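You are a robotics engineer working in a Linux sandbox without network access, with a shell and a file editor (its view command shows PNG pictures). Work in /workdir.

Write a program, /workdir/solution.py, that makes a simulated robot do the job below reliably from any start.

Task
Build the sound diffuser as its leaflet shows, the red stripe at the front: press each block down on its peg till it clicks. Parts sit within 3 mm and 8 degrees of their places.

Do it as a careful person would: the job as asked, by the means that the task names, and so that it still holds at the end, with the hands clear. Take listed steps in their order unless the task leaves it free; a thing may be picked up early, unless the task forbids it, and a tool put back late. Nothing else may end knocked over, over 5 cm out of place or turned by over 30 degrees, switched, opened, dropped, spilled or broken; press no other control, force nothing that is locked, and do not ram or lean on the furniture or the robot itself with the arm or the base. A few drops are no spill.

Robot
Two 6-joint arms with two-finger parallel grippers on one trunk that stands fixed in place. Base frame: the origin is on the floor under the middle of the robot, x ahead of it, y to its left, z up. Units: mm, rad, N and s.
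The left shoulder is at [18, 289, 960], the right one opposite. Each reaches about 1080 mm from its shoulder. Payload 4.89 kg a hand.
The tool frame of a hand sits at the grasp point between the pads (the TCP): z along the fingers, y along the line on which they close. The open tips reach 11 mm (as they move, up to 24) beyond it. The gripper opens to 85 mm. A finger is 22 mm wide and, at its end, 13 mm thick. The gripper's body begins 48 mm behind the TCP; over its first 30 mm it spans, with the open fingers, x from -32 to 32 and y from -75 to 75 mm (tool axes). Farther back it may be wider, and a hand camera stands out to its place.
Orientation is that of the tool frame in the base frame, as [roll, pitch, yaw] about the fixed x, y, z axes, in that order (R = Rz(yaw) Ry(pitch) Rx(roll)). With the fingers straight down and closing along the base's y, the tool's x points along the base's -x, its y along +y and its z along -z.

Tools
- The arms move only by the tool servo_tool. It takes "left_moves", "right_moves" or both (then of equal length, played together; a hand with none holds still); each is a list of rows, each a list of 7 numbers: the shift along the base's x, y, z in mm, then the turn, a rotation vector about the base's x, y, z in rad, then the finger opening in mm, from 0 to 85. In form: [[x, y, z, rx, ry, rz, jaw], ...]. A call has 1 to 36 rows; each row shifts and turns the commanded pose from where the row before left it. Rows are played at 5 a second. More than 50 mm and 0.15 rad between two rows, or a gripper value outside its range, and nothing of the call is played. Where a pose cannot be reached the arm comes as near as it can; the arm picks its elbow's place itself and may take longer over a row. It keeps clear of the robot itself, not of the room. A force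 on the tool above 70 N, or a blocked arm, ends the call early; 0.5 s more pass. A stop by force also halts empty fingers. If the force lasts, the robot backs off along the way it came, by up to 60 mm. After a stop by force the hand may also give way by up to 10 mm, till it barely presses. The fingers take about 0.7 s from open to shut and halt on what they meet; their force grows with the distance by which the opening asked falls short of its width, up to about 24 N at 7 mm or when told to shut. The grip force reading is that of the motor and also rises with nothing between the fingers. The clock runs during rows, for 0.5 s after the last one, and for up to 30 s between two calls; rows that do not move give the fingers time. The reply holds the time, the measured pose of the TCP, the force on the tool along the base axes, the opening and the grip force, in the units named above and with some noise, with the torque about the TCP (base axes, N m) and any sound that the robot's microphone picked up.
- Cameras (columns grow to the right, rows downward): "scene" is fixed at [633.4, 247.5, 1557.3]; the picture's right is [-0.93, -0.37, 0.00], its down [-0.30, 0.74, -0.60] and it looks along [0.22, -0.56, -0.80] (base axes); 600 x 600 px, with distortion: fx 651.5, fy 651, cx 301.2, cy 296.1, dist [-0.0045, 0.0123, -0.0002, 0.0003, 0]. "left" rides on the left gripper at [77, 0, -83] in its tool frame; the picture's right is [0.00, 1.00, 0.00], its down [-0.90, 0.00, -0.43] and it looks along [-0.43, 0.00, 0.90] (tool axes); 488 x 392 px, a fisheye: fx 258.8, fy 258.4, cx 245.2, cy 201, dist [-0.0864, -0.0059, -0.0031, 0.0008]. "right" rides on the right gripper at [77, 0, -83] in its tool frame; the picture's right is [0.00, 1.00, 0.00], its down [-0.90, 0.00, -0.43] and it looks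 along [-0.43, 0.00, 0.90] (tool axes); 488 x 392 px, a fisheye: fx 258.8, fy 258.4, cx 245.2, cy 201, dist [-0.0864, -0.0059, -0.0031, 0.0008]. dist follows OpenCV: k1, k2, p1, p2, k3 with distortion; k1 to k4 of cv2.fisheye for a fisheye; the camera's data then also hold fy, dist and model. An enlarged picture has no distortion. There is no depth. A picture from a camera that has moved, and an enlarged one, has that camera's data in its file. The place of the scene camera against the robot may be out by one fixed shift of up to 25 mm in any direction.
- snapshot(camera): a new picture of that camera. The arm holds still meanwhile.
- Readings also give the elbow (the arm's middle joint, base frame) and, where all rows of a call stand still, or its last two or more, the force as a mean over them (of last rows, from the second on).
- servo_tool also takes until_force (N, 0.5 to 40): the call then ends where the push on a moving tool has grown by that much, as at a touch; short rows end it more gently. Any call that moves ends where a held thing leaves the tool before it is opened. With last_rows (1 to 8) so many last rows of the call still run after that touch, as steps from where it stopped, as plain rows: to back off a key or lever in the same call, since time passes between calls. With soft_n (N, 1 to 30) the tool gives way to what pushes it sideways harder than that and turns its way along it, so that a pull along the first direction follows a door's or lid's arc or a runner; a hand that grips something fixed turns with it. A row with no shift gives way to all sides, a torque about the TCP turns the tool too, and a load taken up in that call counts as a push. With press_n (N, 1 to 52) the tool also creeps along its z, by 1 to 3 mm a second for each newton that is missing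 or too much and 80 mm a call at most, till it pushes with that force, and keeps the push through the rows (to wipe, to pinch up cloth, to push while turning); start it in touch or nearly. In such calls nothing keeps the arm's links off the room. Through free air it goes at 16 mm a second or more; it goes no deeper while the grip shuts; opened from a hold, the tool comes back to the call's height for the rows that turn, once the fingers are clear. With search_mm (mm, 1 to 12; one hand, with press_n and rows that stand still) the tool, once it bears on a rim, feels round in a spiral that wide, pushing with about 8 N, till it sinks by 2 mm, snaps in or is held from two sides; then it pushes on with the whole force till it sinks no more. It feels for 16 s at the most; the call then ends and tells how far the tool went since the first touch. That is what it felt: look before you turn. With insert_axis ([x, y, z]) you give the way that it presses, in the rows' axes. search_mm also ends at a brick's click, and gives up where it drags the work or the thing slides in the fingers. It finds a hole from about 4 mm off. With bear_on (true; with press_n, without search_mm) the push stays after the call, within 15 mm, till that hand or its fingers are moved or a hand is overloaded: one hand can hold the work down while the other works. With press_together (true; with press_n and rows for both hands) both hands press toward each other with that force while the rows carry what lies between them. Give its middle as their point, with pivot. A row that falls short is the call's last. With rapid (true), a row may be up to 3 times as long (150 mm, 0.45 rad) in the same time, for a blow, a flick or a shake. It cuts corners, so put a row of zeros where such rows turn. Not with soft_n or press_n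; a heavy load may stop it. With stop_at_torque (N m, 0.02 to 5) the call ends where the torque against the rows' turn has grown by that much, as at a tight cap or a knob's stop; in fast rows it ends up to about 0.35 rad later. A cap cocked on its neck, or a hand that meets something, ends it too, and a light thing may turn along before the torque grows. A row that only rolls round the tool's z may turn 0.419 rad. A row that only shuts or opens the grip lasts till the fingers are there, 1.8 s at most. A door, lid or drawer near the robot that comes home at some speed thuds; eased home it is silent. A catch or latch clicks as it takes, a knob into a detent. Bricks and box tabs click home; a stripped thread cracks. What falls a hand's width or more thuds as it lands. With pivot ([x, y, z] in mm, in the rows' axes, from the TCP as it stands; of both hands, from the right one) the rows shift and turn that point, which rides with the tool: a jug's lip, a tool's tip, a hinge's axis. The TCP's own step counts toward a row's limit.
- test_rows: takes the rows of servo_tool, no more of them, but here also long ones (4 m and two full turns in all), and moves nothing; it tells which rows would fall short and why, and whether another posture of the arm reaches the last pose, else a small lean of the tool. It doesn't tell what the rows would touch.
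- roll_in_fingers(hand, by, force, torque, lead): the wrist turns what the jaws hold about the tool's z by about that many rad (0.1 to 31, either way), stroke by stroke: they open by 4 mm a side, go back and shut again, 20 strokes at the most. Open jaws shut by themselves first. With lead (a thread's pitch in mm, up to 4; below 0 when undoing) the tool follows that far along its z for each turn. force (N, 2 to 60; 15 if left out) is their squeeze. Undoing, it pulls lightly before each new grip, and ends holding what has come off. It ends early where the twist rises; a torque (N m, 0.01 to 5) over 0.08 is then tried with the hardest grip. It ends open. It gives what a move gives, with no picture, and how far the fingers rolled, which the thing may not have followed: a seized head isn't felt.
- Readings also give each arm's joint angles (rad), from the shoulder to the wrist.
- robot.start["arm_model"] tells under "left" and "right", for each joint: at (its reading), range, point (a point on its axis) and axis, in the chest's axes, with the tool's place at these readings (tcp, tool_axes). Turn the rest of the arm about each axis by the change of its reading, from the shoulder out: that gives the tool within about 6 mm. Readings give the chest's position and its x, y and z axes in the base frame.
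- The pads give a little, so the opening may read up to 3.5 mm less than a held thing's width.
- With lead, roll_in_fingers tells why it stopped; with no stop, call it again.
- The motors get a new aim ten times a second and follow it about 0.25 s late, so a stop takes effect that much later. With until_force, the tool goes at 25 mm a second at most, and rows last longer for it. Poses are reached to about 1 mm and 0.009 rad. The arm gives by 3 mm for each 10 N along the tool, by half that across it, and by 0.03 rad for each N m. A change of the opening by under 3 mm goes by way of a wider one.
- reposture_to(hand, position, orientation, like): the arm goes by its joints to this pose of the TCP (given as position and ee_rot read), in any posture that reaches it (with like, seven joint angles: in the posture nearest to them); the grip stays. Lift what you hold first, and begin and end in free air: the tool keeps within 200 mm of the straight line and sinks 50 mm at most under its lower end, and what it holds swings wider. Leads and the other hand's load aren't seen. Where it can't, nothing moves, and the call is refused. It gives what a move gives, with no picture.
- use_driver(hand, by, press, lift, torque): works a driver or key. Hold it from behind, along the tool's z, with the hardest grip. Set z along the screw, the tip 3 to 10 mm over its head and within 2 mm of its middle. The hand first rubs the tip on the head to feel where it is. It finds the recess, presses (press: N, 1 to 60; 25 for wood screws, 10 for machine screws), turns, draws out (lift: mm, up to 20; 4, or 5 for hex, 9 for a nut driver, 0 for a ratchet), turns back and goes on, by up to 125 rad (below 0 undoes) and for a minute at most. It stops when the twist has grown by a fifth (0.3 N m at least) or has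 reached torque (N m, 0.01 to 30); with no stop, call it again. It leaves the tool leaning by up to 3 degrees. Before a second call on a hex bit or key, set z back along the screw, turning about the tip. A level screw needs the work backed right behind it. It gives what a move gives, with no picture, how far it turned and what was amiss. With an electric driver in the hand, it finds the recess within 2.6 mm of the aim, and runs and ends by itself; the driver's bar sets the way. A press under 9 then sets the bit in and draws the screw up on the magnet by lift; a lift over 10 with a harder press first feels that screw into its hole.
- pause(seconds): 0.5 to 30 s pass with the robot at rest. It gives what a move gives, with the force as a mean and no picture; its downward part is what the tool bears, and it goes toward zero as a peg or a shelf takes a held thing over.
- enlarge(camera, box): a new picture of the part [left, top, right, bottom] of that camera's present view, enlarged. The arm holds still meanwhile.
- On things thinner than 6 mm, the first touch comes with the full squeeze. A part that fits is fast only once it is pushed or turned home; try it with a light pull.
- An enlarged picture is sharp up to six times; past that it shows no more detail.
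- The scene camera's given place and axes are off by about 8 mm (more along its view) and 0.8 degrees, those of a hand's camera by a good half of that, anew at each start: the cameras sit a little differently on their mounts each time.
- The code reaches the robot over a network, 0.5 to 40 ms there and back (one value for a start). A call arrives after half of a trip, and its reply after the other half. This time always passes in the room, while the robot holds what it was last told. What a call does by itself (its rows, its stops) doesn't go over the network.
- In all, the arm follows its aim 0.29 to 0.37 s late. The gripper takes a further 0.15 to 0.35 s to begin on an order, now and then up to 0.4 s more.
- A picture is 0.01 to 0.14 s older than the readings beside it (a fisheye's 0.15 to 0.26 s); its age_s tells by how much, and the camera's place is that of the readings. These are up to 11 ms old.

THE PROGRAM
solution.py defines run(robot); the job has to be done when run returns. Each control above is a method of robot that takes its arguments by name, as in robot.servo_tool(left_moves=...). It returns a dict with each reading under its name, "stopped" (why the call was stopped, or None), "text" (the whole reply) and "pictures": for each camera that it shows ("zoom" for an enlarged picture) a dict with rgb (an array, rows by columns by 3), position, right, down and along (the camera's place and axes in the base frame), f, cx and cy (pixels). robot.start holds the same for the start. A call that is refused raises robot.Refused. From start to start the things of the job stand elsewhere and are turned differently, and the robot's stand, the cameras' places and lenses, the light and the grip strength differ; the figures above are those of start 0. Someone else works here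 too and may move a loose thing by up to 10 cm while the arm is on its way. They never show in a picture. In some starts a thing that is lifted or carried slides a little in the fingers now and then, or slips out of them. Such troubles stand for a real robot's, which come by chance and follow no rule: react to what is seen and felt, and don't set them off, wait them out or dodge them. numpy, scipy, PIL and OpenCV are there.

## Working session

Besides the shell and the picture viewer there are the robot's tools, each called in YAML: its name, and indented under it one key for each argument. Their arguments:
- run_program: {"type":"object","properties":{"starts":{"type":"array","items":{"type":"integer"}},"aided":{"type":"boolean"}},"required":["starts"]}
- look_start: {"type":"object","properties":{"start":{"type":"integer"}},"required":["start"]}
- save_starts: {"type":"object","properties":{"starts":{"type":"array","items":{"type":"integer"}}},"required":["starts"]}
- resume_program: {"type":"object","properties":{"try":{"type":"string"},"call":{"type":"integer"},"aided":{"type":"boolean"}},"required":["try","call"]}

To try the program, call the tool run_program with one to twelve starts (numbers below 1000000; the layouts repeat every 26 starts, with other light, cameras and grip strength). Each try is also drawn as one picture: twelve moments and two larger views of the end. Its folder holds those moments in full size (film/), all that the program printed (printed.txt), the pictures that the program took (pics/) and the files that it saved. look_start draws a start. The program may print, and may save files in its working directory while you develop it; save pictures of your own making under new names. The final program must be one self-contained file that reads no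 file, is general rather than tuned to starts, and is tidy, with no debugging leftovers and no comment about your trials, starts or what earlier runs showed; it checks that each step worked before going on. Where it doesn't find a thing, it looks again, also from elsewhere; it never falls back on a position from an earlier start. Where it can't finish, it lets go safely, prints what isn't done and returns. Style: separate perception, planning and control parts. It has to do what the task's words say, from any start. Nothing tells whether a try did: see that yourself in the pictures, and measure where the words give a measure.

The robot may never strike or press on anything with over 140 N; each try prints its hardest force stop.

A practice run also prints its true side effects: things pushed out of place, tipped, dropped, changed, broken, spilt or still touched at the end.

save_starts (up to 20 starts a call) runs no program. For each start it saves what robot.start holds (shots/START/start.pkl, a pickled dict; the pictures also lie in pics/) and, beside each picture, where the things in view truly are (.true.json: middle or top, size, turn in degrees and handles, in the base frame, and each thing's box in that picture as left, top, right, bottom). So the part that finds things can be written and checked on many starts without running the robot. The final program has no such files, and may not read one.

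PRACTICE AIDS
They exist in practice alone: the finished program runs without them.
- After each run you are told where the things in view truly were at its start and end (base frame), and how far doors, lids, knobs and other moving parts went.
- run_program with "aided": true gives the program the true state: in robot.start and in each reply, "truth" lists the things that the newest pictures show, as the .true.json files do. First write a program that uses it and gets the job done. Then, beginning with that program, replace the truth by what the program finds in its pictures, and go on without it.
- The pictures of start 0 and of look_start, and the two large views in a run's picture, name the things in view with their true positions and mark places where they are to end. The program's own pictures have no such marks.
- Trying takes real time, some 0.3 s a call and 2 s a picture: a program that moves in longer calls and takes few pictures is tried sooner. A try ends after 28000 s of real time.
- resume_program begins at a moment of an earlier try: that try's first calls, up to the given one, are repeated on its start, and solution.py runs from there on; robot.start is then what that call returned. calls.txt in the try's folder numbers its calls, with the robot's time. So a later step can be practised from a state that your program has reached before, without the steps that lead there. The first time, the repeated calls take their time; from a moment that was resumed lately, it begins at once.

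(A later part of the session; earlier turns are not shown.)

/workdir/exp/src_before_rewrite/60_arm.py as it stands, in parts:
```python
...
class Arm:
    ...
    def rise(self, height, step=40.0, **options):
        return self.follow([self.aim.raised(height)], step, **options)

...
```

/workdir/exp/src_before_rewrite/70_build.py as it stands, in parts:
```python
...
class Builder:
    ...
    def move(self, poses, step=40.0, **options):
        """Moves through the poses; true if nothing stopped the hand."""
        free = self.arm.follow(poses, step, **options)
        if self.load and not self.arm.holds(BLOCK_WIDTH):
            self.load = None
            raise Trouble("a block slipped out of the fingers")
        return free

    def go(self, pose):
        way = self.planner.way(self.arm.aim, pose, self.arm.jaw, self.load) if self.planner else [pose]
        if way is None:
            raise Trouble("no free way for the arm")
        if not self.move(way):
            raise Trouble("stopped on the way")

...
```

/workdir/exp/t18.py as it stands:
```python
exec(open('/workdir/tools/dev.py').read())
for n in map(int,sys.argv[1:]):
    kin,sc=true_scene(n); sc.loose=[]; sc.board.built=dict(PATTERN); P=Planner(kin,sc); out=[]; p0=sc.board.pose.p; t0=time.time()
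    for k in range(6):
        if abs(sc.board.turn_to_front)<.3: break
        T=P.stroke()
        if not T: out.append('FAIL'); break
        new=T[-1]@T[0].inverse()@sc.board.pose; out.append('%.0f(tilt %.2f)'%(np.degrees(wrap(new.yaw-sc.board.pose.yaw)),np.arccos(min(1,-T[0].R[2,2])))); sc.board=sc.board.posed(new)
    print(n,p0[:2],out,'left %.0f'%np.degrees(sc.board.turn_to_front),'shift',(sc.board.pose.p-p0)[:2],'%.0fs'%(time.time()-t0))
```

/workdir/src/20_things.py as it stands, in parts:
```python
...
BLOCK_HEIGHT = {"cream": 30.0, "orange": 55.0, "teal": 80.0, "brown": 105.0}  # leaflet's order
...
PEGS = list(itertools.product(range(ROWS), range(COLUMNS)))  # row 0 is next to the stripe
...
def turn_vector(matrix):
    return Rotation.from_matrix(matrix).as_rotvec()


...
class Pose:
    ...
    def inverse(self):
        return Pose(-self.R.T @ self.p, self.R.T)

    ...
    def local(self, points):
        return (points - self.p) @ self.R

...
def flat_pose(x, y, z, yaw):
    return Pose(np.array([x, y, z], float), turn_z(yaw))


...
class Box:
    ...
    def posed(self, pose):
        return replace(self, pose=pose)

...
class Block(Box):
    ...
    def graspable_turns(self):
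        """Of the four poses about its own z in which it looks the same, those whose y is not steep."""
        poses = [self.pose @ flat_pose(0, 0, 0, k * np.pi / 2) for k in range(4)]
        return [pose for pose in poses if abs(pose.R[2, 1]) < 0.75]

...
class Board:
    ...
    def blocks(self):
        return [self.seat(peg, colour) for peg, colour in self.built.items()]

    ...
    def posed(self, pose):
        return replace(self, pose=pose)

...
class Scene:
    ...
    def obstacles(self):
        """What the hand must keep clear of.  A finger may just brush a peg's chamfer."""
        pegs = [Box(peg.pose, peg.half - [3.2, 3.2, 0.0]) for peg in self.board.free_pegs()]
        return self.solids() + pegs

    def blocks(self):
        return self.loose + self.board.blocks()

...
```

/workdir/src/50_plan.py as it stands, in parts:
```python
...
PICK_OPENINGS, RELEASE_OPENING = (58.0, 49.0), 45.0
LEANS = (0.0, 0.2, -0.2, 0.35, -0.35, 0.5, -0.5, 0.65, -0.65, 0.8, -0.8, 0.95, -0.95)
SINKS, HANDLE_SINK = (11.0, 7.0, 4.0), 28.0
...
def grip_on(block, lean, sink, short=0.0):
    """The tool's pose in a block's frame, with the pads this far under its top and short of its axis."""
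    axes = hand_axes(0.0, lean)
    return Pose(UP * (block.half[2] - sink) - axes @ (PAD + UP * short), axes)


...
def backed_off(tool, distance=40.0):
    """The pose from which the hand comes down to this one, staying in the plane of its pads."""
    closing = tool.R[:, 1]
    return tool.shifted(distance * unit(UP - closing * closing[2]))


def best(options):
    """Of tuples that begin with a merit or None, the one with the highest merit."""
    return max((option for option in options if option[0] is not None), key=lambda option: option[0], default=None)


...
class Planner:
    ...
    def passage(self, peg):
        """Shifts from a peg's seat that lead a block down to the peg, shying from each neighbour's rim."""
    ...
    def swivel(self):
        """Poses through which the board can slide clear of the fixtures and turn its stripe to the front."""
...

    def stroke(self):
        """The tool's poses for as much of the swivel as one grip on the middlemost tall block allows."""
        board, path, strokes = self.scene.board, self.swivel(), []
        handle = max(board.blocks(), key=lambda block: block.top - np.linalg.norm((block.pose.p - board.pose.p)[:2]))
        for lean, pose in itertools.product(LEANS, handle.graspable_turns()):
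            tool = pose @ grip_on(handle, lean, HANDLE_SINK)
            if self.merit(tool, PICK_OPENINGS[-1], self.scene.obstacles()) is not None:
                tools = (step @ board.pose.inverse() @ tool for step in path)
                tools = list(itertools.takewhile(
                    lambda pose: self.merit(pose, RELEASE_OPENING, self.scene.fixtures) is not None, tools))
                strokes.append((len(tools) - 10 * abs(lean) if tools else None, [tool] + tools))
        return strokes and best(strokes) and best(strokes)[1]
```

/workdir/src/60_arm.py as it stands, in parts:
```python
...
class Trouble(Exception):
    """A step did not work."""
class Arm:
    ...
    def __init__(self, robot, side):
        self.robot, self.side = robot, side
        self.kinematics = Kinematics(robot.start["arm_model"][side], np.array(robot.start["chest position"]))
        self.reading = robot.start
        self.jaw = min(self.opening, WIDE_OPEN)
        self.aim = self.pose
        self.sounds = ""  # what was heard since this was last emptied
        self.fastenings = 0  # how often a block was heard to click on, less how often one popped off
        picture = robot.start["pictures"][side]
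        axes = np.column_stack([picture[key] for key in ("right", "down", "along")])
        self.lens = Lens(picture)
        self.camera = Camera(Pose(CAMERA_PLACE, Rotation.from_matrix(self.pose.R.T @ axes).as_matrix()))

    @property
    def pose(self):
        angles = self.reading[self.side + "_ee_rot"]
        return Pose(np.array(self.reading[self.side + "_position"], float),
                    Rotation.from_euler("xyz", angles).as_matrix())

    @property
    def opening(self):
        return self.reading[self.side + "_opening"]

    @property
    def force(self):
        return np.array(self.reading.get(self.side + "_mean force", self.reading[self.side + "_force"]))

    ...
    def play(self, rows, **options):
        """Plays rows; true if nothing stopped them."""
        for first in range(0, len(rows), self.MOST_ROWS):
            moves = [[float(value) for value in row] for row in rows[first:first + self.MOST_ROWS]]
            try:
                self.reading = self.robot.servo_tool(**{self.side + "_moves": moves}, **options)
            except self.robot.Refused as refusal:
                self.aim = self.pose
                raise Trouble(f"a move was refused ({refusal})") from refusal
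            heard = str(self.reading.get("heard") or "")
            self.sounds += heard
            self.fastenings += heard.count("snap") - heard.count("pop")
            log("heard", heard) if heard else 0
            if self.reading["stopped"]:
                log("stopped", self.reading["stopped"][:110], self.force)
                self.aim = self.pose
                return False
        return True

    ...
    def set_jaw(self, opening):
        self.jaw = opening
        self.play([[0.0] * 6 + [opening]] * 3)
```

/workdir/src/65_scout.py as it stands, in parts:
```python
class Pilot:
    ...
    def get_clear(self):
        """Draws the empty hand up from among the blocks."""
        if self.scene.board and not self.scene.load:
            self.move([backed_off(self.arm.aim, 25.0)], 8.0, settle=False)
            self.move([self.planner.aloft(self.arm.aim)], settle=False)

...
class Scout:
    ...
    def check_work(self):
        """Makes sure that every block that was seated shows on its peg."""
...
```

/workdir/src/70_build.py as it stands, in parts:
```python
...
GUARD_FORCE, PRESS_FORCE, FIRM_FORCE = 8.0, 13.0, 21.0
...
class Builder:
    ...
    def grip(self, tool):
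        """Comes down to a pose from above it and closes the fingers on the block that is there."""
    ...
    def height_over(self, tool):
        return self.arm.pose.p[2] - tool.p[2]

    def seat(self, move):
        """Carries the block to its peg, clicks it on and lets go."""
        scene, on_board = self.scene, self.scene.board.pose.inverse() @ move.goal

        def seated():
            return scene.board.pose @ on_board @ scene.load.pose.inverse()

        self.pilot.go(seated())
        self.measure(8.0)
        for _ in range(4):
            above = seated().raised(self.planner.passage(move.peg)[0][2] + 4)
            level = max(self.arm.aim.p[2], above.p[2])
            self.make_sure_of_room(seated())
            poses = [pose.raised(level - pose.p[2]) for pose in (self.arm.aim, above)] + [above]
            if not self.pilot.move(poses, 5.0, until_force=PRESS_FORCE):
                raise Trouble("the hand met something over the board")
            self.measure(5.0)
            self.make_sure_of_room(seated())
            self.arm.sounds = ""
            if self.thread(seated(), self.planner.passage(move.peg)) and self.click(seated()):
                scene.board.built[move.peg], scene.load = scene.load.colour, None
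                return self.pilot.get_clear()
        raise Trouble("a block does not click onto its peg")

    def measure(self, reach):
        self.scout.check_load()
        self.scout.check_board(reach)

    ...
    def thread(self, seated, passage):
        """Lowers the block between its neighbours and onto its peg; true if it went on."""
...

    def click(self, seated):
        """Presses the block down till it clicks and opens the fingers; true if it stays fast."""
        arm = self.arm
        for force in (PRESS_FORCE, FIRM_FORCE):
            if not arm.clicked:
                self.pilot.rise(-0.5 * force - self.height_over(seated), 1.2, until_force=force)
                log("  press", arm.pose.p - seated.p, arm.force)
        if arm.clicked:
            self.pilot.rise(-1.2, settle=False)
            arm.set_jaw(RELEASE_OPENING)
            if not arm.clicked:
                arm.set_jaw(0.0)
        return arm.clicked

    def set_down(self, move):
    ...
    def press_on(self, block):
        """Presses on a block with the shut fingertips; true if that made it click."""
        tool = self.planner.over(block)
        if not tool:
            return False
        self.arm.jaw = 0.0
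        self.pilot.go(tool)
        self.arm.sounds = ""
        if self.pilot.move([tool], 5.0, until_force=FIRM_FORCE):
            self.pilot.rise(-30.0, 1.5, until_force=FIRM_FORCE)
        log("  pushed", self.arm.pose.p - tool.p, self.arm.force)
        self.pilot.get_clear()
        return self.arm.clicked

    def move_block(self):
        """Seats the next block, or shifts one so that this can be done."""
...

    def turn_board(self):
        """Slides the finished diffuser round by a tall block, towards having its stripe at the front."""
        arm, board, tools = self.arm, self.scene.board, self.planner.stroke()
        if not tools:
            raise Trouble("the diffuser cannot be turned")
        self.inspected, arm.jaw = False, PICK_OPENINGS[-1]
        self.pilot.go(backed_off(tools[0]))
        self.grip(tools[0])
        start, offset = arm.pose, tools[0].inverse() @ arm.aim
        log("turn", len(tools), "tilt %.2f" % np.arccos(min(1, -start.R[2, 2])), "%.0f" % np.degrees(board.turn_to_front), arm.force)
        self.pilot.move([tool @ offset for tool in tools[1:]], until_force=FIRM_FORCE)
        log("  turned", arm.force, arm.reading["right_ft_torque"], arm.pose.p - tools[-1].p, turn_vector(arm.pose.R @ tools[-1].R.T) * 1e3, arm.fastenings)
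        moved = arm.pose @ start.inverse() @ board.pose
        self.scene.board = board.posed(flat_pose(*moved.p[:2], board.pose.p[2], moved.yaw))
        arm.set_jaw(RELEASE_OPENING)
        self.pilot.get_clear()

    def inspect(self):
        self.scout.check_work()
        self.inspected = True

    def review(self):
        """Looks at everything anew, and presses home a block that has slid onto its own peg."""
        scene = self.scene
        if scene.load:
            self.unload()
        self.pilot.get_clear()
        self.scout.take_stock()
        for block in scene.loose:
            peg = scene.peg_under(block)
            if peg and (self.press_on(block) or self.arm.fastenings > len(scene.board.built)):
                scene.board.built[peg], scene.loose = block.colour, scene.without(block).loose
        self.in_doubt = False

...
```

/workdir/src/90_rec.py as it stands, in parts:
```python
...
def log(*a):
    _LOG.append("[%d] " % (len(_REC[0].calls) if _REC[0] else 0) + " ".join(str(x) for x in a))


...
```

```bash
cd /workdir; cat src/44_find.py
```

```text
CELL = 3.0
WORK_AREA = np.stack(np.meshgrid(np.arange(480, 1200, CELL), np.arange(-750, 300, CELL), indexing="ij"), -1)
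ON_TABLE = np.array([4.0, 4.0, 0.0, 0.0, 0.0, 0.08])
ANYHOW = np.array([4.0, 4.0, 4.0, 0.15, 0.15, 0.15])
BETWEEN_PADS = np.array([3.0, 1.0, 3.0, 0.01, 0.03, 0.01])


def at_height(places, height):
    return np.concatenate([places, np.full_like(places[..., :1], height)], -1)


def paint_map(views, height, names):
    """For each cell of a level plane, the share of the views that show one of the paints there."""
    points = at_height(WORK_AREA, height)
    seen = np.array([view.sees(points) for view in views])
    shown = np.array([lookup(view.likeness(*names), view.project(points)) for view in views])
    return (shown * seen).sum(0) / np.maximum(seen.sum(0), 1)


def cream_map(views, height):
    """Cream has the table's own tint, so it is mapped by its brightness."""
    points = at_height(WORK_AREA, height)
    seen = np.array([view.sees(points) for view in views])
    light = np.array([view.paints(points)[..., 2] for view in views]).clip(-0.4, 0.9)
    wooden = paint_map(views, height, SHADES["cream"])
    return 2 * wooden * (light * seen).sum(0) / np.maximum(seen.sum(0), 1)


def rectangles(image, size, yaws, floor, most):
    """Places and turns at which a rectangle of this size stands out best from its rim in a map."""
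    cells = int(np.hypot(*size) / 2 / CELL) + 4
    offsets = (np.indices((2 * cells + 1,) * 2).transpose(1, 2, 0) - cells) * CELL
    fits = []
    for yaw in yaws:
        excess = (np.abs(offsets @ turn_z(yaw)[:2, :2]) - np.asarray(size) / 2).max(-1)
        inner, rim = excess < -1, (excess > 1) & (excess < 9)
        fits.append(cv2.filter2D(image.astype(np.float32), -1, inner / inner.sum() - rim / rim.sum()))
    best, turns, found = np.max(fits, 0), yaws[np.argmax(fits, 0)], []
    while best.max() > floor and len(found) < most:
        cell = np.unravel_index(best.argmax(), best.shape)
        found.append((WORK_AREA[cell], turns[cell]))
        best[np.linalg.norm(WORK_AREA - WORK_AREA[cell], axis=-1) < 30] = floor
    return found


def table_paint(views):
    """The table's paint, which fills most of the middle of the survey's pictures."""
    return np.median(np.vstack([view.paint[40:200:4, 120:370:4].reshape(-1, 3) for view in views]), 0)


def find_table(views):
    """The table's height, from the level on which the views agree about the red stripe."""
    def agreement(table):
        points = at_height(WORK_AREA[::2, ::2], table + PLATE[2])
        red = np.array([lookup(view.likeness("red"), view.project(points)) for view in views])
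        return (red.sum(0) ** 2).sum() / (red ** 2).sum().clip(1)

    rough = max(np.arange(640.0, 850.0, 12.0), key=agreement)
    return max(rough + np.arange(-8.0, 9.0, 2.0), key=agreement)


def track(thing, views, screens, reach=8.0, reach_angle=0.1):
    """Fits a thing that rests within reach of where it was, and tells how well it matches."""
    grain = max(reach / 7, 1.0)
    steps = grid_of((reach, grain), (reach, grain), 0, 0, 0, (reach_angle, reach_angle / 5))
    thing = refine(search(thing, views, screens, steps, grain), views, screens, ON_TABLE)
    return thing, Match.of(thing, views, screens)


def best_of(guesses, views, screens, reach=14.0, reach_angle=0.08):
    """The guess that the views bear out best, fitted, or None."""
    guesses.sort(key=lambda guess: -paint_share(guess, views, screens))
    tries = [track(guess, views, screens, reach, reach_angle) for guess in guesses[:2]]
    thing, match = max(tries, key=lambda fit: fit[1].merit, default=(None, None))
    return thing if thing and match.paint > 0.5 and match.edges > 0.4 else None


def red_bands(views, height, length, width):
    """Frames on the red bands of this size that lie at this height, each both ways round."""
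    bands = rectangles(paint_map(views, height, ("red",)), (length, width), np.arange(0, np.pi, 0.04), 0.08, 6)
    return [flat_pose(*place, height, yaw + side) for place, yaw in bands for side in (0, np.pi)]


def find_board(views, table, built, screens=()):
    bands = red_bands(views, table + PLATE[2], STRIPE_LENGTH, STRIPE_WIDTH)
    return best_of([Board(band @ flat_pose(0, -STRIPE_Y, 0, 0), built) for band in bands], views, screens)


def relocate_board(scene, views):
    """The scene's board as the views show it, where it was or elsewhere; or None."""
    screens = scene.fixtures + scene.loose
    board, match = track(scene.board, views, screens)
    log("  relocate", match)
    return board if match.sure else find_board(views, scene.board.table, scene.board.built, scene.fixtures)


def find_leaflet(views, table, screens):
    stripe = Leaflet(flat_pose(0, 0, 0, 0)).drawn([0, STRIPE_Y, 0])
    bands = red_bands(views, table + stripe[2], STRIPE_LENGTH * PANEL_SCALE, STRIPE_WIDTH * PANEL_SCALE)
    return best_of([Leaflet(band @ flat_pose(*-stripe, 0)) for band in bands], views, screens)


def find_feeder(views, table, screens):
    tops = rectangles(paint_map(views, table + FEEDER[2], ("grey", "white")), FEEDER[:2],
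                      np.arange(9) * np.pi / 18, 0.15, 4)
    guesses = [Feeder(flat_pose(*place, table + FEEDER[2] / 2, yaw), FEEDER / 2) for place, yaw in tops]
    return best_of(guesses, views, screens, 24.0, 0.2)


def read_pattern(leaflet, views, screens):
    """The colour that the leaflet gives each peg, or None if the views leave any doubt."""
    shown = []
    for peg in PEGS:
        points = leaflet.drawn([Board.peg_place(peg) + (x, y, 0) for x in (-9, 0, 9) for y in (-9, 0, 9)])
        samples = np.vstack([view.paints(points[view.sees(points, screens)]) for view in views])
        if len(samples) < 6:
            return None
        shown.append(np.median(samples, 0))
    colours = list(BLOCK_HEIGHT)
    shown, known = np.array(shown), np.array([PAINTS[colour] for colour in colours])
    gaps = ((shown - shown.mean(0))[:, None] - (known - known.mean(0))) / PAINT_SPREAD
    read = [colours[index] for index in np.linalg.norm(gaps, axis=-1).argmin(1)]
    even = all(read.count(colour) * len(colours) == len(PEGS) for colour in colours)
    return dict(zip(PEGS, read)) if even else None


def calibrate(board, views, survey):
    """Fits the camera's mount and the board's pose together to close views and the survey's."""
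    spread = np.array([8.0, 8.0, 8.0, 0.0, 0.0, 0.05, 5.0, 5.0, 5.0, 0.008, 0.008, 0.008])
    steps = grid_of((21, 3), (21, 3), (24, 6), 0, 0, (0.05, 0.025))
    sightings = []
    for view in views:
        alone = search(board, [view], [], steps, 3.0)
        alone = refine(alone, [view], [], np.array([4, 4, 6, 0.01, 0.01, 0.03]), windows=(5, 4, 3, 2))
        sightings.append(view.project(alone.plate().corners()))
    camera, mount = views[0].camera, views[0].camera.mount

    def adopt(step):
        camera.mount = mount.nudged(step[6:] * spread[6:])
        return board.posed(board.pose.nudged(step[:6] * spread[:6]))

    def misses(step):
        corners = adopt(step).plate().corners()
        return np.concatenate([step] + [(view.project(corners) - seen).ravel() / 2
                                        for view, seen in zip(views, sightings)])

    rough = adopt(least_squares(misses, np.zeros(12), loss="soft_l1").x)
    return refine(rough, views + survey, [], spread[:6], spread[6:], windows=(4, 3, 3, 2.2, 2.2, 1.8, 1.5, 1.5))


def resting_guesses(views, colour, table):
    """Blocks of a colour, standing or lying, wherever the views hint at one."""
    for tilt in (0.0, np.pi / 2):
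        model = Block.at(colour).resting(UP * table, 0.0, tilt)
        size = 2 * np.abs(model.pose.R[:2]) @ model.half
        image = cream_map(views, model.top) if colour == "cream" else paint_map(views, model.top, SHADES[colour])
        for place, yaw in rectangles(image, size, np.arange(18 if tilt else 9) * np.pi / 18, 0.12, 12):
            yield model.resting(np.append(place, table), yaw, tilt)


def add_resting_blocks(scene, views):
    """Adds to the scene the blocks on the table that the views show clearly; gives the doubtful ones."""
    doubtful = []
    for colour in reversed(scene.lacking()):
        for guess in resting_guesses(views, colour, scene.board.table):
            if guess.overlaps(scene.solids(), 8.0) or paint_share(guess, views, scene.solids()) < 0.35:
                continue
            block, match = track(guess, views, scene.solids(), 10.0, 0.25)
            if match.clear and scene.has_room_for(block):
                log("   ", block.colour, block.pose.p, "%.0f" % block.pose.R[2, 2], match)
                scene.loose.append(block)
            elif match.edges > 0.45:
                doubtful.append(block)
            if not scene.lacks(colour):
                break
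    return doubtful


def confirm_blocks(scene, views):
    """Keeps in the scene only those loose blocks that the views show where they were."""
    fits = [track(block, views, scene.without(block).solids(), 5.0, 0.1) for block in scene.loose]
    scene.loose = [block for block, match in fits if match.clear]


def socket_sign(block, views, screens):
    """Above zero if the block's socket end shows a dark middle, below if it is plain, zero if out of sight."""
    face = np.array(list(itertools.product(np.linspace(-15, 15, 11), np.linspace(-15, 15, 11), [-block.half[2]])))
    inner, rim = np.abs(face[:, :2]).max(1) < 7, np.abs(face[:, :2]).max(1) > 10
    points, outward, depths, weights = block.pose.apply(face), -block.pose.R[:, 2], [], []
    for view in views:
        seen, light = view.sees(points, [block, *screens]), view.paints(points)[:, 2]
        facing = unit(view.eye.p - points.mean(0)) @ outward
        if facing > 0.25 and seen[inner].all() and seen[rim].mean() > 0.6:
            depths.append(np.percentile(light[rim & seen], 20) - np.percentile(light[inner], 15))
            weights.append(facing * np.ptp(view.project(points), axis=0).prod())
    return np.average(depths, weights=weights) - 0.06 - 0.1 * max(outward[2], 0.0) if depths else 0.0


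def oriented(block, views, screens):
    """The block, end for end if the views show that its socket is at the other end."""
    log("    socket", block.colour, *("%.2f" % socket_sign(end, views, screens) for end in (block, block.flipped())))
    return max((block, block.flipped()), key=lambda end: socket_sign(end, views, screens))


def stray_signs(view, colour, scene):
    """For each pixel, how much it speaks for or against a block that the scene does not have."""
    alike = [block for block in scene.blocks() if block.colour == colour]
    if colour == "cream":
        telling = view.cover(scene.solids(), -1.0) * (1 - view.cover(alike + scene.board.free_pegs()))
    else:
        telling = 1 - view.cover(alike + scene.fixtures)
    like = view.likeness(*SHADES[colour])
    signs = like * (0.15 + 0.85 * telling) - (1 - like) * (1 - 0.7 * view.cover(scene.blocks()))
    return (signs * view.clear).astype(np.float32)


def stray_volume(points, views, colour, scene):
    """The views' signs of a stray block, added up at points in the room."""
    total = sum(lookup(stray_signs(view, colour, scene), view.project(points)) for view in views)
    for box in scene.solids():
        total[box.distance(points) < -1] = -len(views)
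    return np.where(points[..., 2] < scene.board.table, -len(views), total)


def stray_places(views, colour, scene):
    """The likeliest places of a block that lies on or against something."""
    heights = scene.board.table + np.arange(3.0, 150.0, 2 * CELL)
    points = np.stack([at_height(WORK_AREA[::2, ::2], height) for height in heights], 2)
    total = stray_volume(points, views, colour, scene).clip(0)
    total = uniform_filter(total, 5) - uniform_filter(total, (15, 15, 5))
    places = []
    while len(places) < 3 and total.max() > 0.04 * len(views):
        log("    place", colour, points[np.unravel_index(total.argmax(), total.shape)], "%.2f" % (total.max() / len(views)))
        places.append(points[np.unravel_index(total.argmax(), total.shape)])
        total[np.linalg.norm(points - places[-1], axis=-1) < 70] = -np.inf
    return places


def fit_stray(place, views, colour, scene):
    """The best fit of a block in any attitude near a place, with its match."""
    ticks = np.arange(-96.0, 97.0, CELL)
    total = stray_volume(place + np.stack(np.meshgrid(ticks, ticks, ticks, indexing="ij"), -1), views, colour, scene)
    model, random, fits = Block.at(colour), np.random.default_rng(0), []
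    body = np.vstack([model.skin(10) * 0.92, model.skin(20) * 0.5])

    def filling(shifts, turns):
        cells = (body @ turns.as_matrix().transpose(0, 2, 1) + shifts[:, None] - ticks[0]) / CELL
        return total[tuple(np.rint(cells).astype(int).clip(0, len(ticks) - 1).T)].sum(0)

    for _ in range(10):
        shifts, turns = random.normal(0, 12, (300, 3)), Rotation.from_quat(random.normal(size=(300, 4)))
        for spread in np.geomspace(8.0, 1.0, 8):
            best = filling(shifts, turns).argmax()
            shifts = shifts[best] + random.normal(0, spread, (300, 3))
            turns = Rotation.from_rotvec(random.normal(0, spread / 30, (300, 3))) * turns[best]
        best = filling(shifts, turns).argmax()
        fits.append(settle(model.posed(Pose(place + shifts[best], turns[best].as_matrix())), views, scene.solids()))
    return max(fits, key=lambda fit: fit[1].merit)


def settle(block, views, screens):
    """Fits a block that may be off in all six freedoms, and tells how well it matches."""
    for window in (6.0, 4.0, 2.5):
        block = refine(block, views, screens, ANYHOW, windows=(window, window, 0.6 * window))
    return block, Match.of(block, views, screens)


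def suspects(doubtful, views, colour, scene):
    """Blocks that may be the missing ones of a colour, the likeliest first and none inside another."""
    fits = [track(block, views, scene.solids(), 10.0, 0.2) for block in doubtful if block.colour == colour]
    fits += [fit_stray(place, views, colour, scene) for place in stray_places(views, colour, scene)]
    found = []
    for block, match in sorted(fits, key=lambda fit: -fit[1].merit):
        log("    suspect", block.colour, block.pose.p, "%.2f" % block.pose.R[2, 2], match)
        if match.edges > 0.55 and match.paint > 0.4 and match.sight > 60 and not block.overlaps(found + scene.solids(), 7.0):
            found.append(block)
    return found


def fit_closely(block, views, scene):
    """The best fit of a suspected block to close views: at rest on the table if it can be, else anyhow."""
    table, height = scene.board.table, abs(block.pose.R[2, 2])
    side = block.pose.R[:, np.argmin(np.abs(block.pose.R[2, :2])) if height > 0.7 else 2]
    resting = block.resting(np.append(block.pose.p[:2], table), np.arctan2(side[1], side[0]), (height < 0.7) * np.pi / 2)
    fits = [track(resting, views, scene.solids(), 10.0, 0.2)]
    if fits[0][1].edges < 0.85:
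        fits += [settle(block, views, scene.solids()), fit_stray(block.pose.p, views, block.colour, scene)]
    return max(fits, key=lambda fit: fit[1].merit + 0.04 * (fit is fits[0]))


def track_held(block, view, screens):
    """Fits the block in the hand, which may have slid or turned between the pads."""
    screens = screens + [Box(view.tool @ box.pose, box.half + 2.3) for box in finger_boxes(BLOCK_WIDTH)]
    best = None
    for reach, swing in ((1, 0.0), (12, 0.0), (12, 0.3)):
        steps = grid_of((reach, 1), (1, 1), (reach, 1), 0, swing and (swing, 0.025), 0)
        fit = search(block, [view], screens, steps, 1.0, block.pose.R)
        for _ in range(2):
            fit = refine(fit, [view], screens, BETWEEN_PADS, windows=(2, 1.5, 1, 0.7), axes=block.pose.R)
        match = Match.of(fit, [view], screens)
        if best is None or match.edges > best[1].edges + 0.05:
            best = fit, match
    return best
```

```bash
cd /workdir; python3 - <<'E'
import re
def sub(f,a,b):
    s=open(f).read(); assert s.count(a)==1,(f,a,s.count(a)); open(f,'w').write(s.replace(a,b))
s=open('src/50_plan.py').read()
i=s.index('    def stroke(self):')
s=s[:i]+'''    def stroke(self):
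        """The tool's poses for as much of the swivel as one grip on a tall block allows, or None."""
        scene, board, strokes = self.scene, self.scene.board, []
        path = [step @ board.pose.inverse() for step in self.swivel()]
        handles = [block for block in board.blocks() if block.colour == max(BLOCK_HEIGHT, key=BLOCK_HEIGHT.get)]
        for handle, lean in itertools.product(handles, LEANS[:5]):
            for pose in handle.graspable_turns():
                tool = pose @ grip_on(handle, lean, HANDLE_SINK)
                if self.merit(tool, PICK_OPENINGS[-1], scene.obstacles()) is not None:
                    tools = list(itertools.takewhile(
                        lambda later: self.merit(later, RELEASE_OPENING, scene.fixtures) is not None,
                        (step @ tool for step in path)))
                    merit = len(tools) - 20 * abs(lean) - 0.2 * np.linalg.norm(board.pose.local(pose.p)[:2])
                    strokes += [(merit, [tool, *tools])] if len(tools) > 3 else []
        return best(strokes)[1] if strokes else None

'''
open('src/50_plan.py','w').write(s)
f='src/60_arm.py'
sub(f,'''        self.sounds = ""  # what was heard since this was last emptied
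''','')
sub(f,'''    @property
    def clicked(self):
        """Whether a block was heard to click on, and not to pop off again."""
        return self.sounds.rfind("snap") > self.sounds.rfind("pop")

''','')
sub(f,'''            self.sounds += heard
''','')
f='src/70_build.py'
sub(f,'''        self.measure(8.0)
        for _ in range(4):''','''        self.measure(8.0)
        due = self.arm.fastenings + 1
        for _ in range(4):''')
sub(f,'''            self.arm.sounds = ""
            if self.thread(seated(), self.planner.passage(move.peg)) and self.click(seated()):''','''            if self.thread(seated(), self.planner.passage(move.peg)) and self.click(seated(), due):''')
sub(f,'''    def click(self, seated):
        """Presses the block down till it clicks and opens the fingers; true if it stays fast."""
        arm = self.arm
        for force in (PRESS_FORCE, FIRM_FORCE):
            if not arm.clicked:
                self.pilot.rise(-0.5 * force - self.height_over(seated), 1.2, until_force=force)
                log("  press", arm.pose.p - seated.p, arm.force)
        if arm.clicked:
            self.pilot.rise(-1.2, settle=False)
            arm.set_jaw(RELEASE_OPENING)
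            if not arm.clicked:
                arm.set_jaw(0.0)
        return arm.clicked
''','''    def click(self, seated, due):
        """Presses the block down till the due count of clicks is heard, and lets go; true if it stays fast."""
        arm = self.arm
        for force in (PRESS_FORCE, FIRM_FORCE):
            if arm.fastenings < due:
                self.pilot.rise(-0.5 * force - self.height_over(seated), 1.2, until_force=force)
                log("  press", arm.pose.p - seated.p, arm.force)
        if arm.fastenings >= due:
            self.pilot.rise(-1.2, settle=False)
            arm.set_jaw(RELEASE_OPENING)
            if arm.fastenings < due:
                arm.set_jaw(0.0)
        return arm.fastenings >= due
''')
sub(f,'''        self.arm.sounds = ""
        if self.pilot.move([tool], 5.0''','''        before = self.arm.fastenings
        if self.pilot.move([tool], 5.0''')
sub(f,'''        return self.arm.clicked

''','''        return self.arm.fastenings > before

''')
s=open(f).read()
i=s.index('    def turn_board(self):'); j=s.index('    def review(self):')
s=s[:i]+'''    def turn_board(self):
        """Slides the finished diffuser round by a tall block, towards having its stripe at the front."""
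        arm, board, tools = self.arm, self.scene.board, self.planner.stroke()
        if not tools:
            raise Trouble("the diffuser cannot be turned")
        self.inspected, arm.jaw = False, PICK_OPENINGS[-1]
        self.pilot.go(backed_off(tools[0]))
        self.grip(tools[0])
        start, offset, due = arm.pose, tools[0].inverse() @ arm.aim, arm.fastenings
        log("turn", len(tools), "tilt %.2f" % np.arccos(min(1, -start.R[2, 2])), board.pose.local(start.p), "%.0f" % np.degrees(board.turn_to_front), arm.force)
        self.pilot.move([tool @ offset for tool in tools[1:]], until_force=FIRM_FORCE)
        end = arm.pose
        log("  turned", arm.force, arm.reading["right_ft_torque"], arm.pose.p - tools[-1].p, turn_vector(arm.pose.R @ tools[-1].R.T) * 1e3, arm.opening, arm.fastenings)
        moved = end @ start.inverse() @ board.pose
        self.scene.board = board.posed(flat_pose(*moved.p[:2], board.pose.p[2], moved.yaw))
        for _ in range(3):
            if self.click(end, due):
                break
            self.pilot.rise(8.0 - self.height_over(end), 2.0)
        arm.set_jaw(RELEASE_OPENING)
        self.pilot.get_clear()

    def inspect(self):
        """Makes sure that every block sits on its peg and is fast there."""
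        self.scout.check_work()
        for block in reversed(self.scene.board.blocks()):
            if self.arm.fastenings < len(PEGS):
                self.press_on(block)
        if self.arm.fastenings < len(PEGS):
            raise Trouble("a block has popped loose on its peg")
        self.inspected = True

'''+s[j:]
open(f,'w').write(s)
E
tools/build.sh; python3 exp/t18.py $(seq 0 25)
```

```text
1916
0 [ 812. -240.] ['73(tilt 0.00)'] left -0 shift [0. 0.] 1s
1 [ 776. -243.] [] left 2 shift [0. 0.] 0s
2 [ 736. -362.] ['-79(tilt 0.00)'] left 0 shift [ 0. -0.] 1s
3 [ 780. -311.] ['87(tilt 0.00)'] left 0 shift [0. 0.] 1s
4 [ 968. -262.] [] left -3 shift [0. 0.] 0s
5 [ 949. -262.] ['146(tilt 0.20)', '30(tilt 0.20)'] left 0 shift [-30.   0.] 1s
6 [ 807. -312.] ['97(tilt 0.00)'] left 0 shift [0. 0.] 2s
7 [ 946. -318.] ['94(tilt 0.00)'] left 0 shift [-10.  -0.] 1s
8 [ 781. -304.] ['95(tilt 0.00)'] left 0 shift [ 0. -0.] 1s
9 [ 745. -246.] ['-80(tilt 0.00)'] left 0 shift [0. 0.] 1s
10 [ 865. -234.] ['-80(tilt 0.00)'] left 0 shift [0. 0.] 1s
11 [ 760. -187.] [] left 2 shift [0. 0.] 0s
12 [ 891. -370.] ['88(tilt 0.00)'] left -0 shift [-10.   0.] 1s
13 [ 822. -254.] [] left -1 shift [0. 0.] 0s
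14 [ 822. -319.] ['94(tilt 0.00)'] left 0 shift [-10.   0.] 2s
15 [ 743. -219.] [] left 4 shift [0. 0.] 0s
16 [ 830. -198.] [] left -15 shift [0. 0.] 0s
17 [ 761. -300.] [] left 2 shift [0. 0.] 0s
18 [ 759. -193.] [] left -4 shift [0. 0.] 0s
19 [ 764. -220.] ['-95(tilt 0.00)'] left 0 shift [-0.  0.] 1s
20 [ 720. -333.] ['91(tilt 0.00)'] left 0 shift [0. 0.] 1s
21 [ 887. -349.] ['-165(tilt 0.00)'] left -14 shift [-30.   0.] 1s
22 [ 740. -197.] ['-83(tilt 0.00)'] left 0 shift [ 0. -0.] 1s
23 [ 839. -226.] ['97(tilt 0.00)'] left 0 shift [0. 0.] 1s
24 [ 931. -257.] ['145(tilt 0.20)', '24(tilt 0.20)'] left -0 shift [-20.   0.] 1s
25 [ 762. -318.] ['93(tilt 0.00)'] left 0 shift [0. 0.] 1s
```

run_program:
  starts: [0,5,19,21,22,24]

```text
start 0: the program ran to its end; ended at 1187 s after 617 calls; force stops 0; side effects: none; picture: runs/022_start0/film.png
truly, at the start (base frame, mm): grey diffuser board middle [812.0, -240.0, 756.0], turned -163.0 degrees; cream diffuser block middle [747.0, -90.0, 755.0], turned -51.0 degrees; cream diffuser block middle [777.0, -407.0, 755.0], turned -101.0 degrees; cream diffuser block middle [733.0, -2.0, 755.0], turned -5.0 degrees; orange diffuser block middle [703.0, -415.0, 767.0], turned 136.0 degrees; orange diffuser block middle [843.0, -90.0, 767.0], turned -102.0 degrees; orange diffuser block middle [830.0, -478.0, 767.0], turned -83.0 degrees; teal diffuser block middle [854.0, -26.0, 780.0], turned -81.0 degrees; teal diffuser block middle [841.0, -385.0, 780.0], turned -84.0 degrees; teal diffuser block middle [931.0, -90.0, 780.0], turned -86.0 degrees; brown diffuser block middle [959.0, -485.0, 792.0], turned -73.0 degrees; brown diffuser block middle [934.0, -20.0, 792.0], turned -99.0 degrees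; brown diffuser block middle [892.0, -450.0, 792.0], turned -83.0 degrees; address label middle [792.0, 125.0, 815.0], turned -90.0 degrees; label feeder middle [836.0, 125.0, 777.0], turned -90.0 degrees; teal mailer right inner wall middle [803.0, 261.0, 741.0], turned to 0.0 degrees (shut 90.0, open 0.0)
truly, at the end (base frame, mm): grey diffuser board middle [813.0, -238.0, 756.0], turned -94.0 degrees; cream diffuser block middle [818.0, -259.0, 773.0], turned -2.0 degrees; cream diffuser block middle [783.0, -175.0, 773.0], turned -4.0 degrees; cream diffuser block middle [862.0, -221.0, 773.0], turned -2.0 degrees; orange diffuser block middle [824.0, -178.0, 785.0], turned 178.0 degrees; orange diffuser block middle [777.0, -256.0, 786.0], turned 176.0 degrees; orange diffuser block middle [856.0, -303.0, 786.0], turned -4.0 degrees; teal diffuser block middle [865.0, -181.0, 798.0], turned -94.0 degrees; teal diffuser block middle [780.0, -215.0, 798.0], turned -2.0 degrees; teal diffuser block middle [815.0, -300.0, 798.0], turned -4.0 degrees; brown diffuser block middle [821.0, -218.0, 811.0], turned -94.0 degrees; brown diffuser block middle [774.0, -297.0, 811.0], turned -95.0 degrees; brown diffuser block middle [859.0, -262.0, 811.0], turned 86.0 degrees; diffuser leaflet middle [1115.0, -179.0, 873.0], turned -96.0 degrees; address label middle [792.0, 125.0, 815.0], turned -90.0 degrees; label feeder middle [836.0, 125.0, 777.0], turned -90.0 degrees
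truly, parts that move: teal mailer right inner wall turns from 90 (shut) to 0 (open) degrees: 0 at the start, 0 to 0 on the way, 0 at the end; teal mailer front wall turns from 90 (shut) to 0 (open) degrees: 0 at the start, 0 to 0 on the way, 0 at the end; teal mailer right front ear turns from 90 (shut) to 0 (open) degrees: -0 at the start, -0 to -0 on the way, -0 at the end
Looking again: a block slipped out of the fingers.
Looking again: a block slipped out of the fingers.
Looking again: a block slipped out of the fingers.
Looking again: a block has popped loose on its peg.
Looking again: a block has popped loose on its peg.
Not done: a block has popped loose on its peg. 12 of 12 blocks are on their pegs.

start 5: the program ran to its end; ended at 993 s after 532 calls; force stops 0; side effects: none; picture: runs/022_start5/film.png
truly, at the start (base frame, mm): grey diffuser board middle [949.0, -262.0, 756.0], turned 94.0 degrees; cream diffuser block middle [720.0, -160.0, 755.0], turned -78.0 degrees; cream diffuser block middle [738.0, -470.0, 755.0], turned -117.0 degrees; cream diffuser block middle [748.0, -82.0, 755.0], turned -68.0 degrees; orange diffuser block middle [719.0, -343.0, 767.0], turned -102.0 degrees; orange diffuser block middle [840.0, -93.0, 767.0], turned -42.0 degrees; orange diffuser block middle [924.0, -483.0, 767.0], turned -71.0 degrees; teal diffuser block middle [812.0, -5.0, 780.0], turned -80.0 degrees; teal diffuser block middle [808.0, -364.0, 780.0], turned -96.0 degrees; teal diffuser block middle [789.0, -227.0, 780.0], turned -98.0 degrees; brown diffuser block middle [1002.0, -484.0, 792.0], turned -68.0 degrees; brown diffuser block middle [905.0, -3.0, 792.0], turned -117.0 degrees; brown diffuser block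 middle [929.0, -411.0, 792.0], turned -112.0 degrees; address label middle [792.0, 125.0, 815.0], turned -90.0 degrees; label feeder middle [836.0, 125.0, 777.0], turned -90.0 degrees; teal mailer right front ear middle [719.0, 341.0, 741.0], turned to -0.0 degrees (shut 90.0, open 0.0)
truly, at the end (base frame, mm): grey diffuser board middle [952.0, -260.0, 756.0], turned -141.0 degrees; cream diffuser block middle [998.0, -283.0, 773.0], turned 41.0 degrees; cream diffuser block middle [978.0, -195.0, 773.0], turned 39.0 degrees; cream diffuser block middle [940.0, -278.0, 773.0], turned 41.0 degrees; orange diffuser block middle [935.0, -335.0, 785.0], turned 41.0 degrees; orange diffuser block middle [915.0, -246.0, 786.0], turned 39.0 degrees; orange diffuser block middle [1004.0, -226.0, 786.0], turned 39.0 degrees; teal diffuser block middle [909.0, -304.0, 798.0], turned 39.0 degrees; teal diffuser block middle [1029.0, -258.0, 798.0], turned 39.0 degrees; teal diffuser block middle [946.0, -220.0, 798.0], turned 39.0 degrees; brown diffuser block middle [883.0, -272.0, 811.0], turned 40.0 degrees; brown diffuser block middle [972.0, -252.0, 811.0], turned -51.0 degrees; brown diffuser block middle [966.0, -309.0, 811.0], turned 41.0 degrees; diffuser leaflet middle [1198.0, -186.0, 873.0], turned -96.0 degrees; address label middle [792.0, 125.0, 815.0], turned -90.0 degrees; label feeder middle [836.0, 125.0, 777.0], turned -90.0 degrees
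truly, parts that move: teal mailer right front ear turns from 90 (shut) to 0 (open) degrees: -0 at the start, -0 to -0 on the way, -0 at the end; teal mailer front wall turns from 90 (shut) to 0 (open) degrees: 0 at the start, 0 to 0 on the way, 0 at the end; teal mailer right inner wall turns from 90 (shut) to 0 (open) degrees: 0 at the start, 0 to 0 on the way, 0 at the end
Looking again: a block has popped loose on its peg.
Looking again: a block has popped loose on its peg.
Not done: a block has popped loose on its peg. 12 of 12 blocks are on their pegs.

start 19: the program ran to its end; ended at 876 s after 477 calls; force stops 0; side effects: none; picture: runs/022_start19/film.png
truly, at the start (base frame, mm): grey diffuser board middle [764.0, -220.0, 756.0], turned 5.0 degrees; cream diffuser block middle [651.0, -80.0, 755.0], turned -72.0 degrees; cream diffuser block middle [668.0, -446.0, 755.0], turned -92.0 degrees; cream diffuser block middle [646.0, 26.0, 755.0], turned 37.0 degrees; orange diffuser block middle [637.0, -362.0, 767.0], turned -102.0 degrees; orange diffuser block middle [765.0, -64.0, 767.0], turned -116.0 degrees; orange diffuser block middle [817.0, -444.0, 767.0], turned -85.0 degrees; teal diffuser block middle [754.0, 31.0, 780.0], turned -56.0 degrees; teal diffuser block middle [826.0, -365.0, 780.0], turned -124.0 degrees; teal diffuser block middle [843.0, -57.0, 780.0], turned -93.0 degrees; brown diffuser block middle [891.0, -437.0, 792.0], turned -109.0 degrees; brown diffuser block middle [865.0, 56.0, 792.0], turned -33.0 degrees; brown diffuser block middle [907.0, -292.0, 792.0], turned -80.0 degrees; address label middle [742.0, 175.0, 815.0], turned -90.0 degrees; label feeder middle [786.0, 175.0, 777.0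], turned -90.0 degrees; teal mailer right inner wall middle [753.0, 311.0, 741.0], turned to 0.0 degrees (shut 90.0, open 0.0)
truly, at the end (base frame, mm): grey diffuser board middle [766.0, -220.0, 756.0], turned -86.0 degrees; cream diffuser block middle [774.0, -240.0, 773.0], turned -178.0 degrees; cream diffuser block middle [811.0, -196.0, 773.0], turned -88.0 degrees; cream diffuser block middle [727.0, -162.0, 773.0], turned -86.0 degrees; orange diffuser block middle [818.0, -278.0, 786.0], turned -175.0 degrees; orange diffuser block middle [733.0, -243.0, 786.0], turned 94.0 degrees; orange diffuser block middle [768.0, -159.0, 785.0], turned -87.0 degrees; teal diffuser block middle [730.0, -203.0, 798.0], turned -178.0 degrees; teal diffuser block middle [777.0, -281.0, 798.0], turned -86.0 degrees; teal diffuser block middle [808.0, -156.0, 798.0], turned -86.0 degrees; brown diffuser block middle [736.0, -284.0, 811.0], turned 95.0 degrees; brown diffuser block middle [771.0, -199.0, 811.0], turned -88.0 degrees; brown diffuser block middle [814.0, -237.0, 811.0], turned -176.0 degrees; diffuser leaflet middle [1109.0, -124.0, 873.0], turned -99.0 degrees; teal mailer right front ear middle [669.0, 391.0, 741.0], turned to -0.0 degrees (shut 90.0, open 0.0); teal mailer front wall middle [668.0, 500.0, 741.0], turned to 0.0 degrees (shut 90.0, open 0.0)
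truly, parts that move: teal mailer right inner wall turns from 90 (shut) to 0 (open) degrees: 0 at the start, 0 to 0 on the way, 0 at the end; teal mailer right front ear turns from 90 (shut) to 0 (open) degrees: -0 at the start, -0 to -0 on the way, -0 at the end; teal mailer front wall turns from 90 (shut) to 0 (open) degrees: 0 at the start, 0 to 0 on the way, 0 at the end
Looking again: a block has popped loose on its peg.
Looking again: a block has popped loose on its peg.
Not done: a block has popped loose on its peg. 12 of 12 blocks are on their pegs.

start 21: the program ran to its end; ended at 911 s after 474 calls; force stops 0; side effects: none; picture: runs/022_start21/film.png
truly, at the start (base frame, mm): grey diffuser board middle [887.0, -349.0, 756.0], turned 89.0 degrees; cream diffuser block middle [644.0, -253.0, 755.0], turned -53.0 degrees; cream diffuser block middle [630.0, -482.0, 755.0], turned -87.0 degrees; cream diffuser block middle [694.0, -149.0, 755.0], turned -107.0 degrees; orange diffuser block middle [787.0, -511.0, 767.0], turned -118.0 degrees; orange diffuser block middle [772.0, -206.0, 767.0], turned -103.0 degrees; orange diffuser block middle [795.0, -583.0, 767.0], turned -117.0 degrees; teal diffuser block middle [815.0, -120.0, 780.0], turned 74.0 degrees; teal diffuser block middle [723.0, -374.0, 780.0], turned -126.0 degrees; teal diffuser block middle [856.0, -213.0, 780.0], turned -93.0 degrees; brown diffuser block middle [951.0, -587.0, 792.0], turned -64.0 degrees; brown diffuser block middle [924.0, -102.0, 792.0], turned -121.0 degrees; brown diffuser block middle [870.0, -539.0, 792.0], turned -99.0 degrees; address label middle [742.0, 25.0, 815.0], turned -90.0 degrees; label feeder middle [786.0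, 25.0, 777.0], turned -90.0 degrees; teal mailer right inner wall middle [753.0, 161.0, 741.0], turned to 0.0 degrees (shut 90.0, open 0.0)
truly, at the end (base frame, mm): grey diffuser board middle [859.0, -339.0, 756.0], turned -70.0 degrees; cream diffuser block middle [805.0, -294.0, 773.0], turned 110.0 degrees; cream diffuser block middle [871.0, -356.0, 773.0], turned 108.0 degrees; cream diffuser block middle [896.0, -304.0, 773.0], turned 108.0 degrees; orange diffuser block middle [924.0, -381.0, 786.0], turned 110.0 degrees; orange diffuser block middle [833.0, -370.0, 786.0], turned 110.0 degrees; orange diffuser block middle [844.0, -280.0, 785.0], turned 108.0 degrees; teal diffuser block middle [882.0, -266.0, 798.0], turned -71.0 degrees; teal diffuser block middle [819.0, -332.0, 798.0], turned 18.0 degrees; teal diffuser block middle [885.0, -395.0, 798.0], turned 110.0 degrees; brown diffuser block middle [847.0, -409.0, 811.0], turned 110.0 degrees; brown diffuser block middle [857.0, -318.0, 811.0], turned 109.0 degrees; brown diffuser block middle [910.0, -343.0, 811.0], turned 110.0 degrees; diffuser leaflet middle [1111.0, -232.0, 873.0], turned -98.0 degrees; teal mailer front wall middle [668.0, 350.0, 741.0], turned to 0.0 degrees (shut 90.0, open 0.0); address label middle [742.0, 25.0, 815.0], turned -90.0 degrees
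truly, parts that move: teal mailer right inner wall turns from 90 (shut) to 0 (open) degrees: 0 at the start, 0 to 0 on the way, 0 at the end; teal mailer front wall turns from 90 (shut) to 0 (open) degrees: 0 at the start, 0 to 0 on the way, 0 at the end; teal mailer left front ear turns from 90 (shut) to 0 (open) degrees: -0 at the start, -0 to -0 on the way, -0 at the end; teal mailer right front ear turns from 90 (shut) to 0 (open) degrees: -0 at the start, -0 to -0 on the way, -0 at the end
Looking again: a block has popped loose on its peg.
Looking again: a block has popped loose on its peg.
Not done: a block has popped loose on its peg. 12 of 12 blocks are on their pegs.

start 22: the program ran to its end; ended at 1051 s after 519 calls; force stops 0; side effects: none; picture: runs/022_start22/film.png
truly, at the start (base frame, mm): grey diffuser board middle [740.0, -197.0, 756.0], turned -7.0 degrees; cream diffuser block middle [668.0, -56.0, 755.0], turned -63.0 degrees; cream diffuser block middle [638.0, -438.0, 755.0], turned -109.0 degrees; cream diffuser block middle [649.0, 47.0, 755.0], turned -66.0 degrees; orange diffuser block middle [664.0, -368.0, 767.0], turned 168.0 degrees; orange diffuser block middle [757.0, -51.0, 767.0], turned -101.0 degrees; orange diffuser block middle [840.0, -432.0, 767.0], turned -92.0 degrees; teal diffuser block middle [766.0, 53.0, 780.0], turned -64.0 degrees; teal diffuser block middle [771.0, -336.0, 780.0], turned -85.0 degrees; teal diffuser block middle [841.0, -14.0, 780.0], turned -112.0 degrees; brown diffuser block middle [905.0, -450.0, 792.0], turned -83.0 degrees; brown diffuser block middle [862.0, 70.0, 792.0], turned -125.0 degrees; brown diffuser block middle [868.0, -364.0, 792.0],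 turned -69.0 degrees; address label middle [742.0, 175.0, 815.0], turned -90.0 degrees; label feeder middle [786.0, 175.0, 777.0], turned -90.0 degrees; teal mailer right inner wall middle [753.0, 311.0, 741.0], turned to 0.0 degrees (shut 90.0, open 0.0)
truly, at the end (base frame, mm): grey diffuser board middle [742.0, -196.0, 756.0], turned -86.0 degrees; cream diffuser block middle [703.0, -137.0, 773.0], turned -176.0 degrees; cream diffuser block middle [787.0, -173.0, 773.0], turned 92.0 degrees; cream diffuser block middle [750.0, -216.0, 773.0], turned -178.0 degrees; orange diffuser block middle [793.0, -254.0, 786.0], turned 94.0 degrees; orange diffuser block middle [744.0, -135.0, 786.0], turned -88.0 degrees; orange diffuser block middle [709.0, -219.0, 786.0], turned -86.0 degrees; teal diffuser block middle [706.0, -178.0, 798.0], turned -178.0 degrees; teal diffuser block middle [785.0, -132.0, 798.0], turned -86.0 degrees; teal diffuser block middle [752.0, -257.0, 798.0], turned -176.0 degrees; brown diffuser block middle [790.0, -213.0, 811.0], turned -176.0 degrees; brown diffuser block middle [712.0, -260.0, 811.0], turned -176.0 degrees; brown diffuser block middle [747.0, -175.0, 811.0], turned -88.0 degrees; diffuser leaflet middle [1049.0, -173.0, 873.0], turned -79.0 degrees; address label middle [742.0, 175.0, 815.0], turned -90.0 degrees; teal mailer right front ear middle [669.0, 391.0, 741.0], turned to -0.0 degrees (shut 90.0, open 0.0)
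truly, parts that move: teal mailer right inner wall turns from 90 (shut) to 0 (open) degrees: 0 at the start, 0 to 0 on the way, 0 at the end; teal mailer right front ear turns from 90 (shut) to 0 (open) degrees: -0 at the start, -0 to -0 on the way, -0 at the end; teal mailer front wall turns from 90 (shut) to 0 (open) degrees: 0 at the start, 0 to 0 on the way, 0 at the end
Looking again: a block slipped out of the fingers.
Looking again: a block has popped loose on its peg.
Looking again: a block has popped loose on its peg.
Not done: a block has popped loose on its peg. 12 of 12 blocks are on their pegs.

start 24: the program ran to its end; ended at 1107 s after 580 calls; force stops 0; side effects: none; picture: runs/022_start24/film.png
truly, at the start (base frame, mm): grey diffuser board middle [931.0, -257.0, 756.0], turned 101.0 degrees; cream diffuser block middle [702.0, -129.0, 755.0], turned -121.0 degrees; cream diffuser block middle [685.0, -486.0, 755.0], turned -72.0 degrees; cream diffuser block middle [777.0, -94.0, 755.0], turned -113.0 degrees; orange diffuser block middle [735.0, -394.0, 767.0], turned -71.0 degrees; orange diffuser block middle [775.0, -215.0, 767.0], turned -6.0 degrees; orange diffuser block middle [837.0, -482.0, 767.0], turned -170.0 degrees; teal diffuser block middle [911.0, 3.0, 780.0], turned -61.0 degrees; teal diffuser block middle [742.0, -322.0, 780.0], turned -20.0 degrees; teal diffuser block middle [816.0, -22.0, 780.0], turned -76.0 degrees; brown diffuser block middle [908.0, -493.0, 792.0], turned -105.0 degrees; brown diffuser block middle [1013.0, -52.0, 792.0], turned -68.0 degrees; brown diffuser block middle [899.0, -427.0, 792.0], turned -102.0 degrees; address label middle [792.0, 125.0, 815.0],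 turned -90.0 degrees; label feeder middle [836.0, 125.0, 777.0], turned -90.0 degrees; teal mailer right inner wall middle [803.0, 261.0, 741.0], turned to 0.0 degrees (shut 90.0, open 0.0)
truly, at the end (base frame, mm): grey diffuser board middle [933.0, -258.0, 756.0], turned -117.0 degrees; cream diffuser block middle [984.0, -261.0, 773.0], turned 64.0 degrees; cream diffuser block middle [929.0, -279.0, 773.0], turned 65.0 degrees; cream diffuser block middle [929.0, -188.0, 773.0], turned -26.0 degrees; orange diffuser block middle [966.0, -206.0, 786.0], turned 154.0 degrees; orange diffuser block middle [948.0, -334.0, 787.0], turned 153.0 degrees; orange diffuser block middle [893.0, -261.0, 786.0], turned -27.0 degrees; teal diffuser block middle [911.0, -316.0, 798.0], turned 64.0 degrees; teal diffuser block middle [1002.0, -224.0, 798.0], turned 154.0 degrees; teal diffuser block middle [911.0, -224.0, 798.0], turned -117.0 degrees; brown diffuser block middle [947.0, -243.0, 811.0], turned 64.0 degrees; brown diffuser block middle [875.0, -297.0, 811.0], turned 63.0 degrees; brown diffuser block middle [966.0, -297.0, 811.0], turned -25.0 degrees; diffuser leaflet middle [1184.0, -246.0, 873.0], turned -97.0 degrees; address label middle [792.0, 125.0, 815.0], turned -90.0 degrees; label feeder middle [836.0, 125.0, 777.0], turned -90.0 degrees
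truly, parts that move: teal mailer right inner wall turns from 90 (shut) to 0 (open) degrees: 0 at the start, 0 to 0 on the way, 0 at the end; teal mailer front wall turns from 90 (shut) to 0 (open) degrees: 0 at the start, 0 to 0 on the way, 0 at the end
Looking again: a block slipped out of the fingers.
Looking again: a block has popped loose on its peg.
Looking again: a block has popped loose on its peg.
Not done: a block has popped loose on its peg. 12 of 12 blocks are on their pegs.
```

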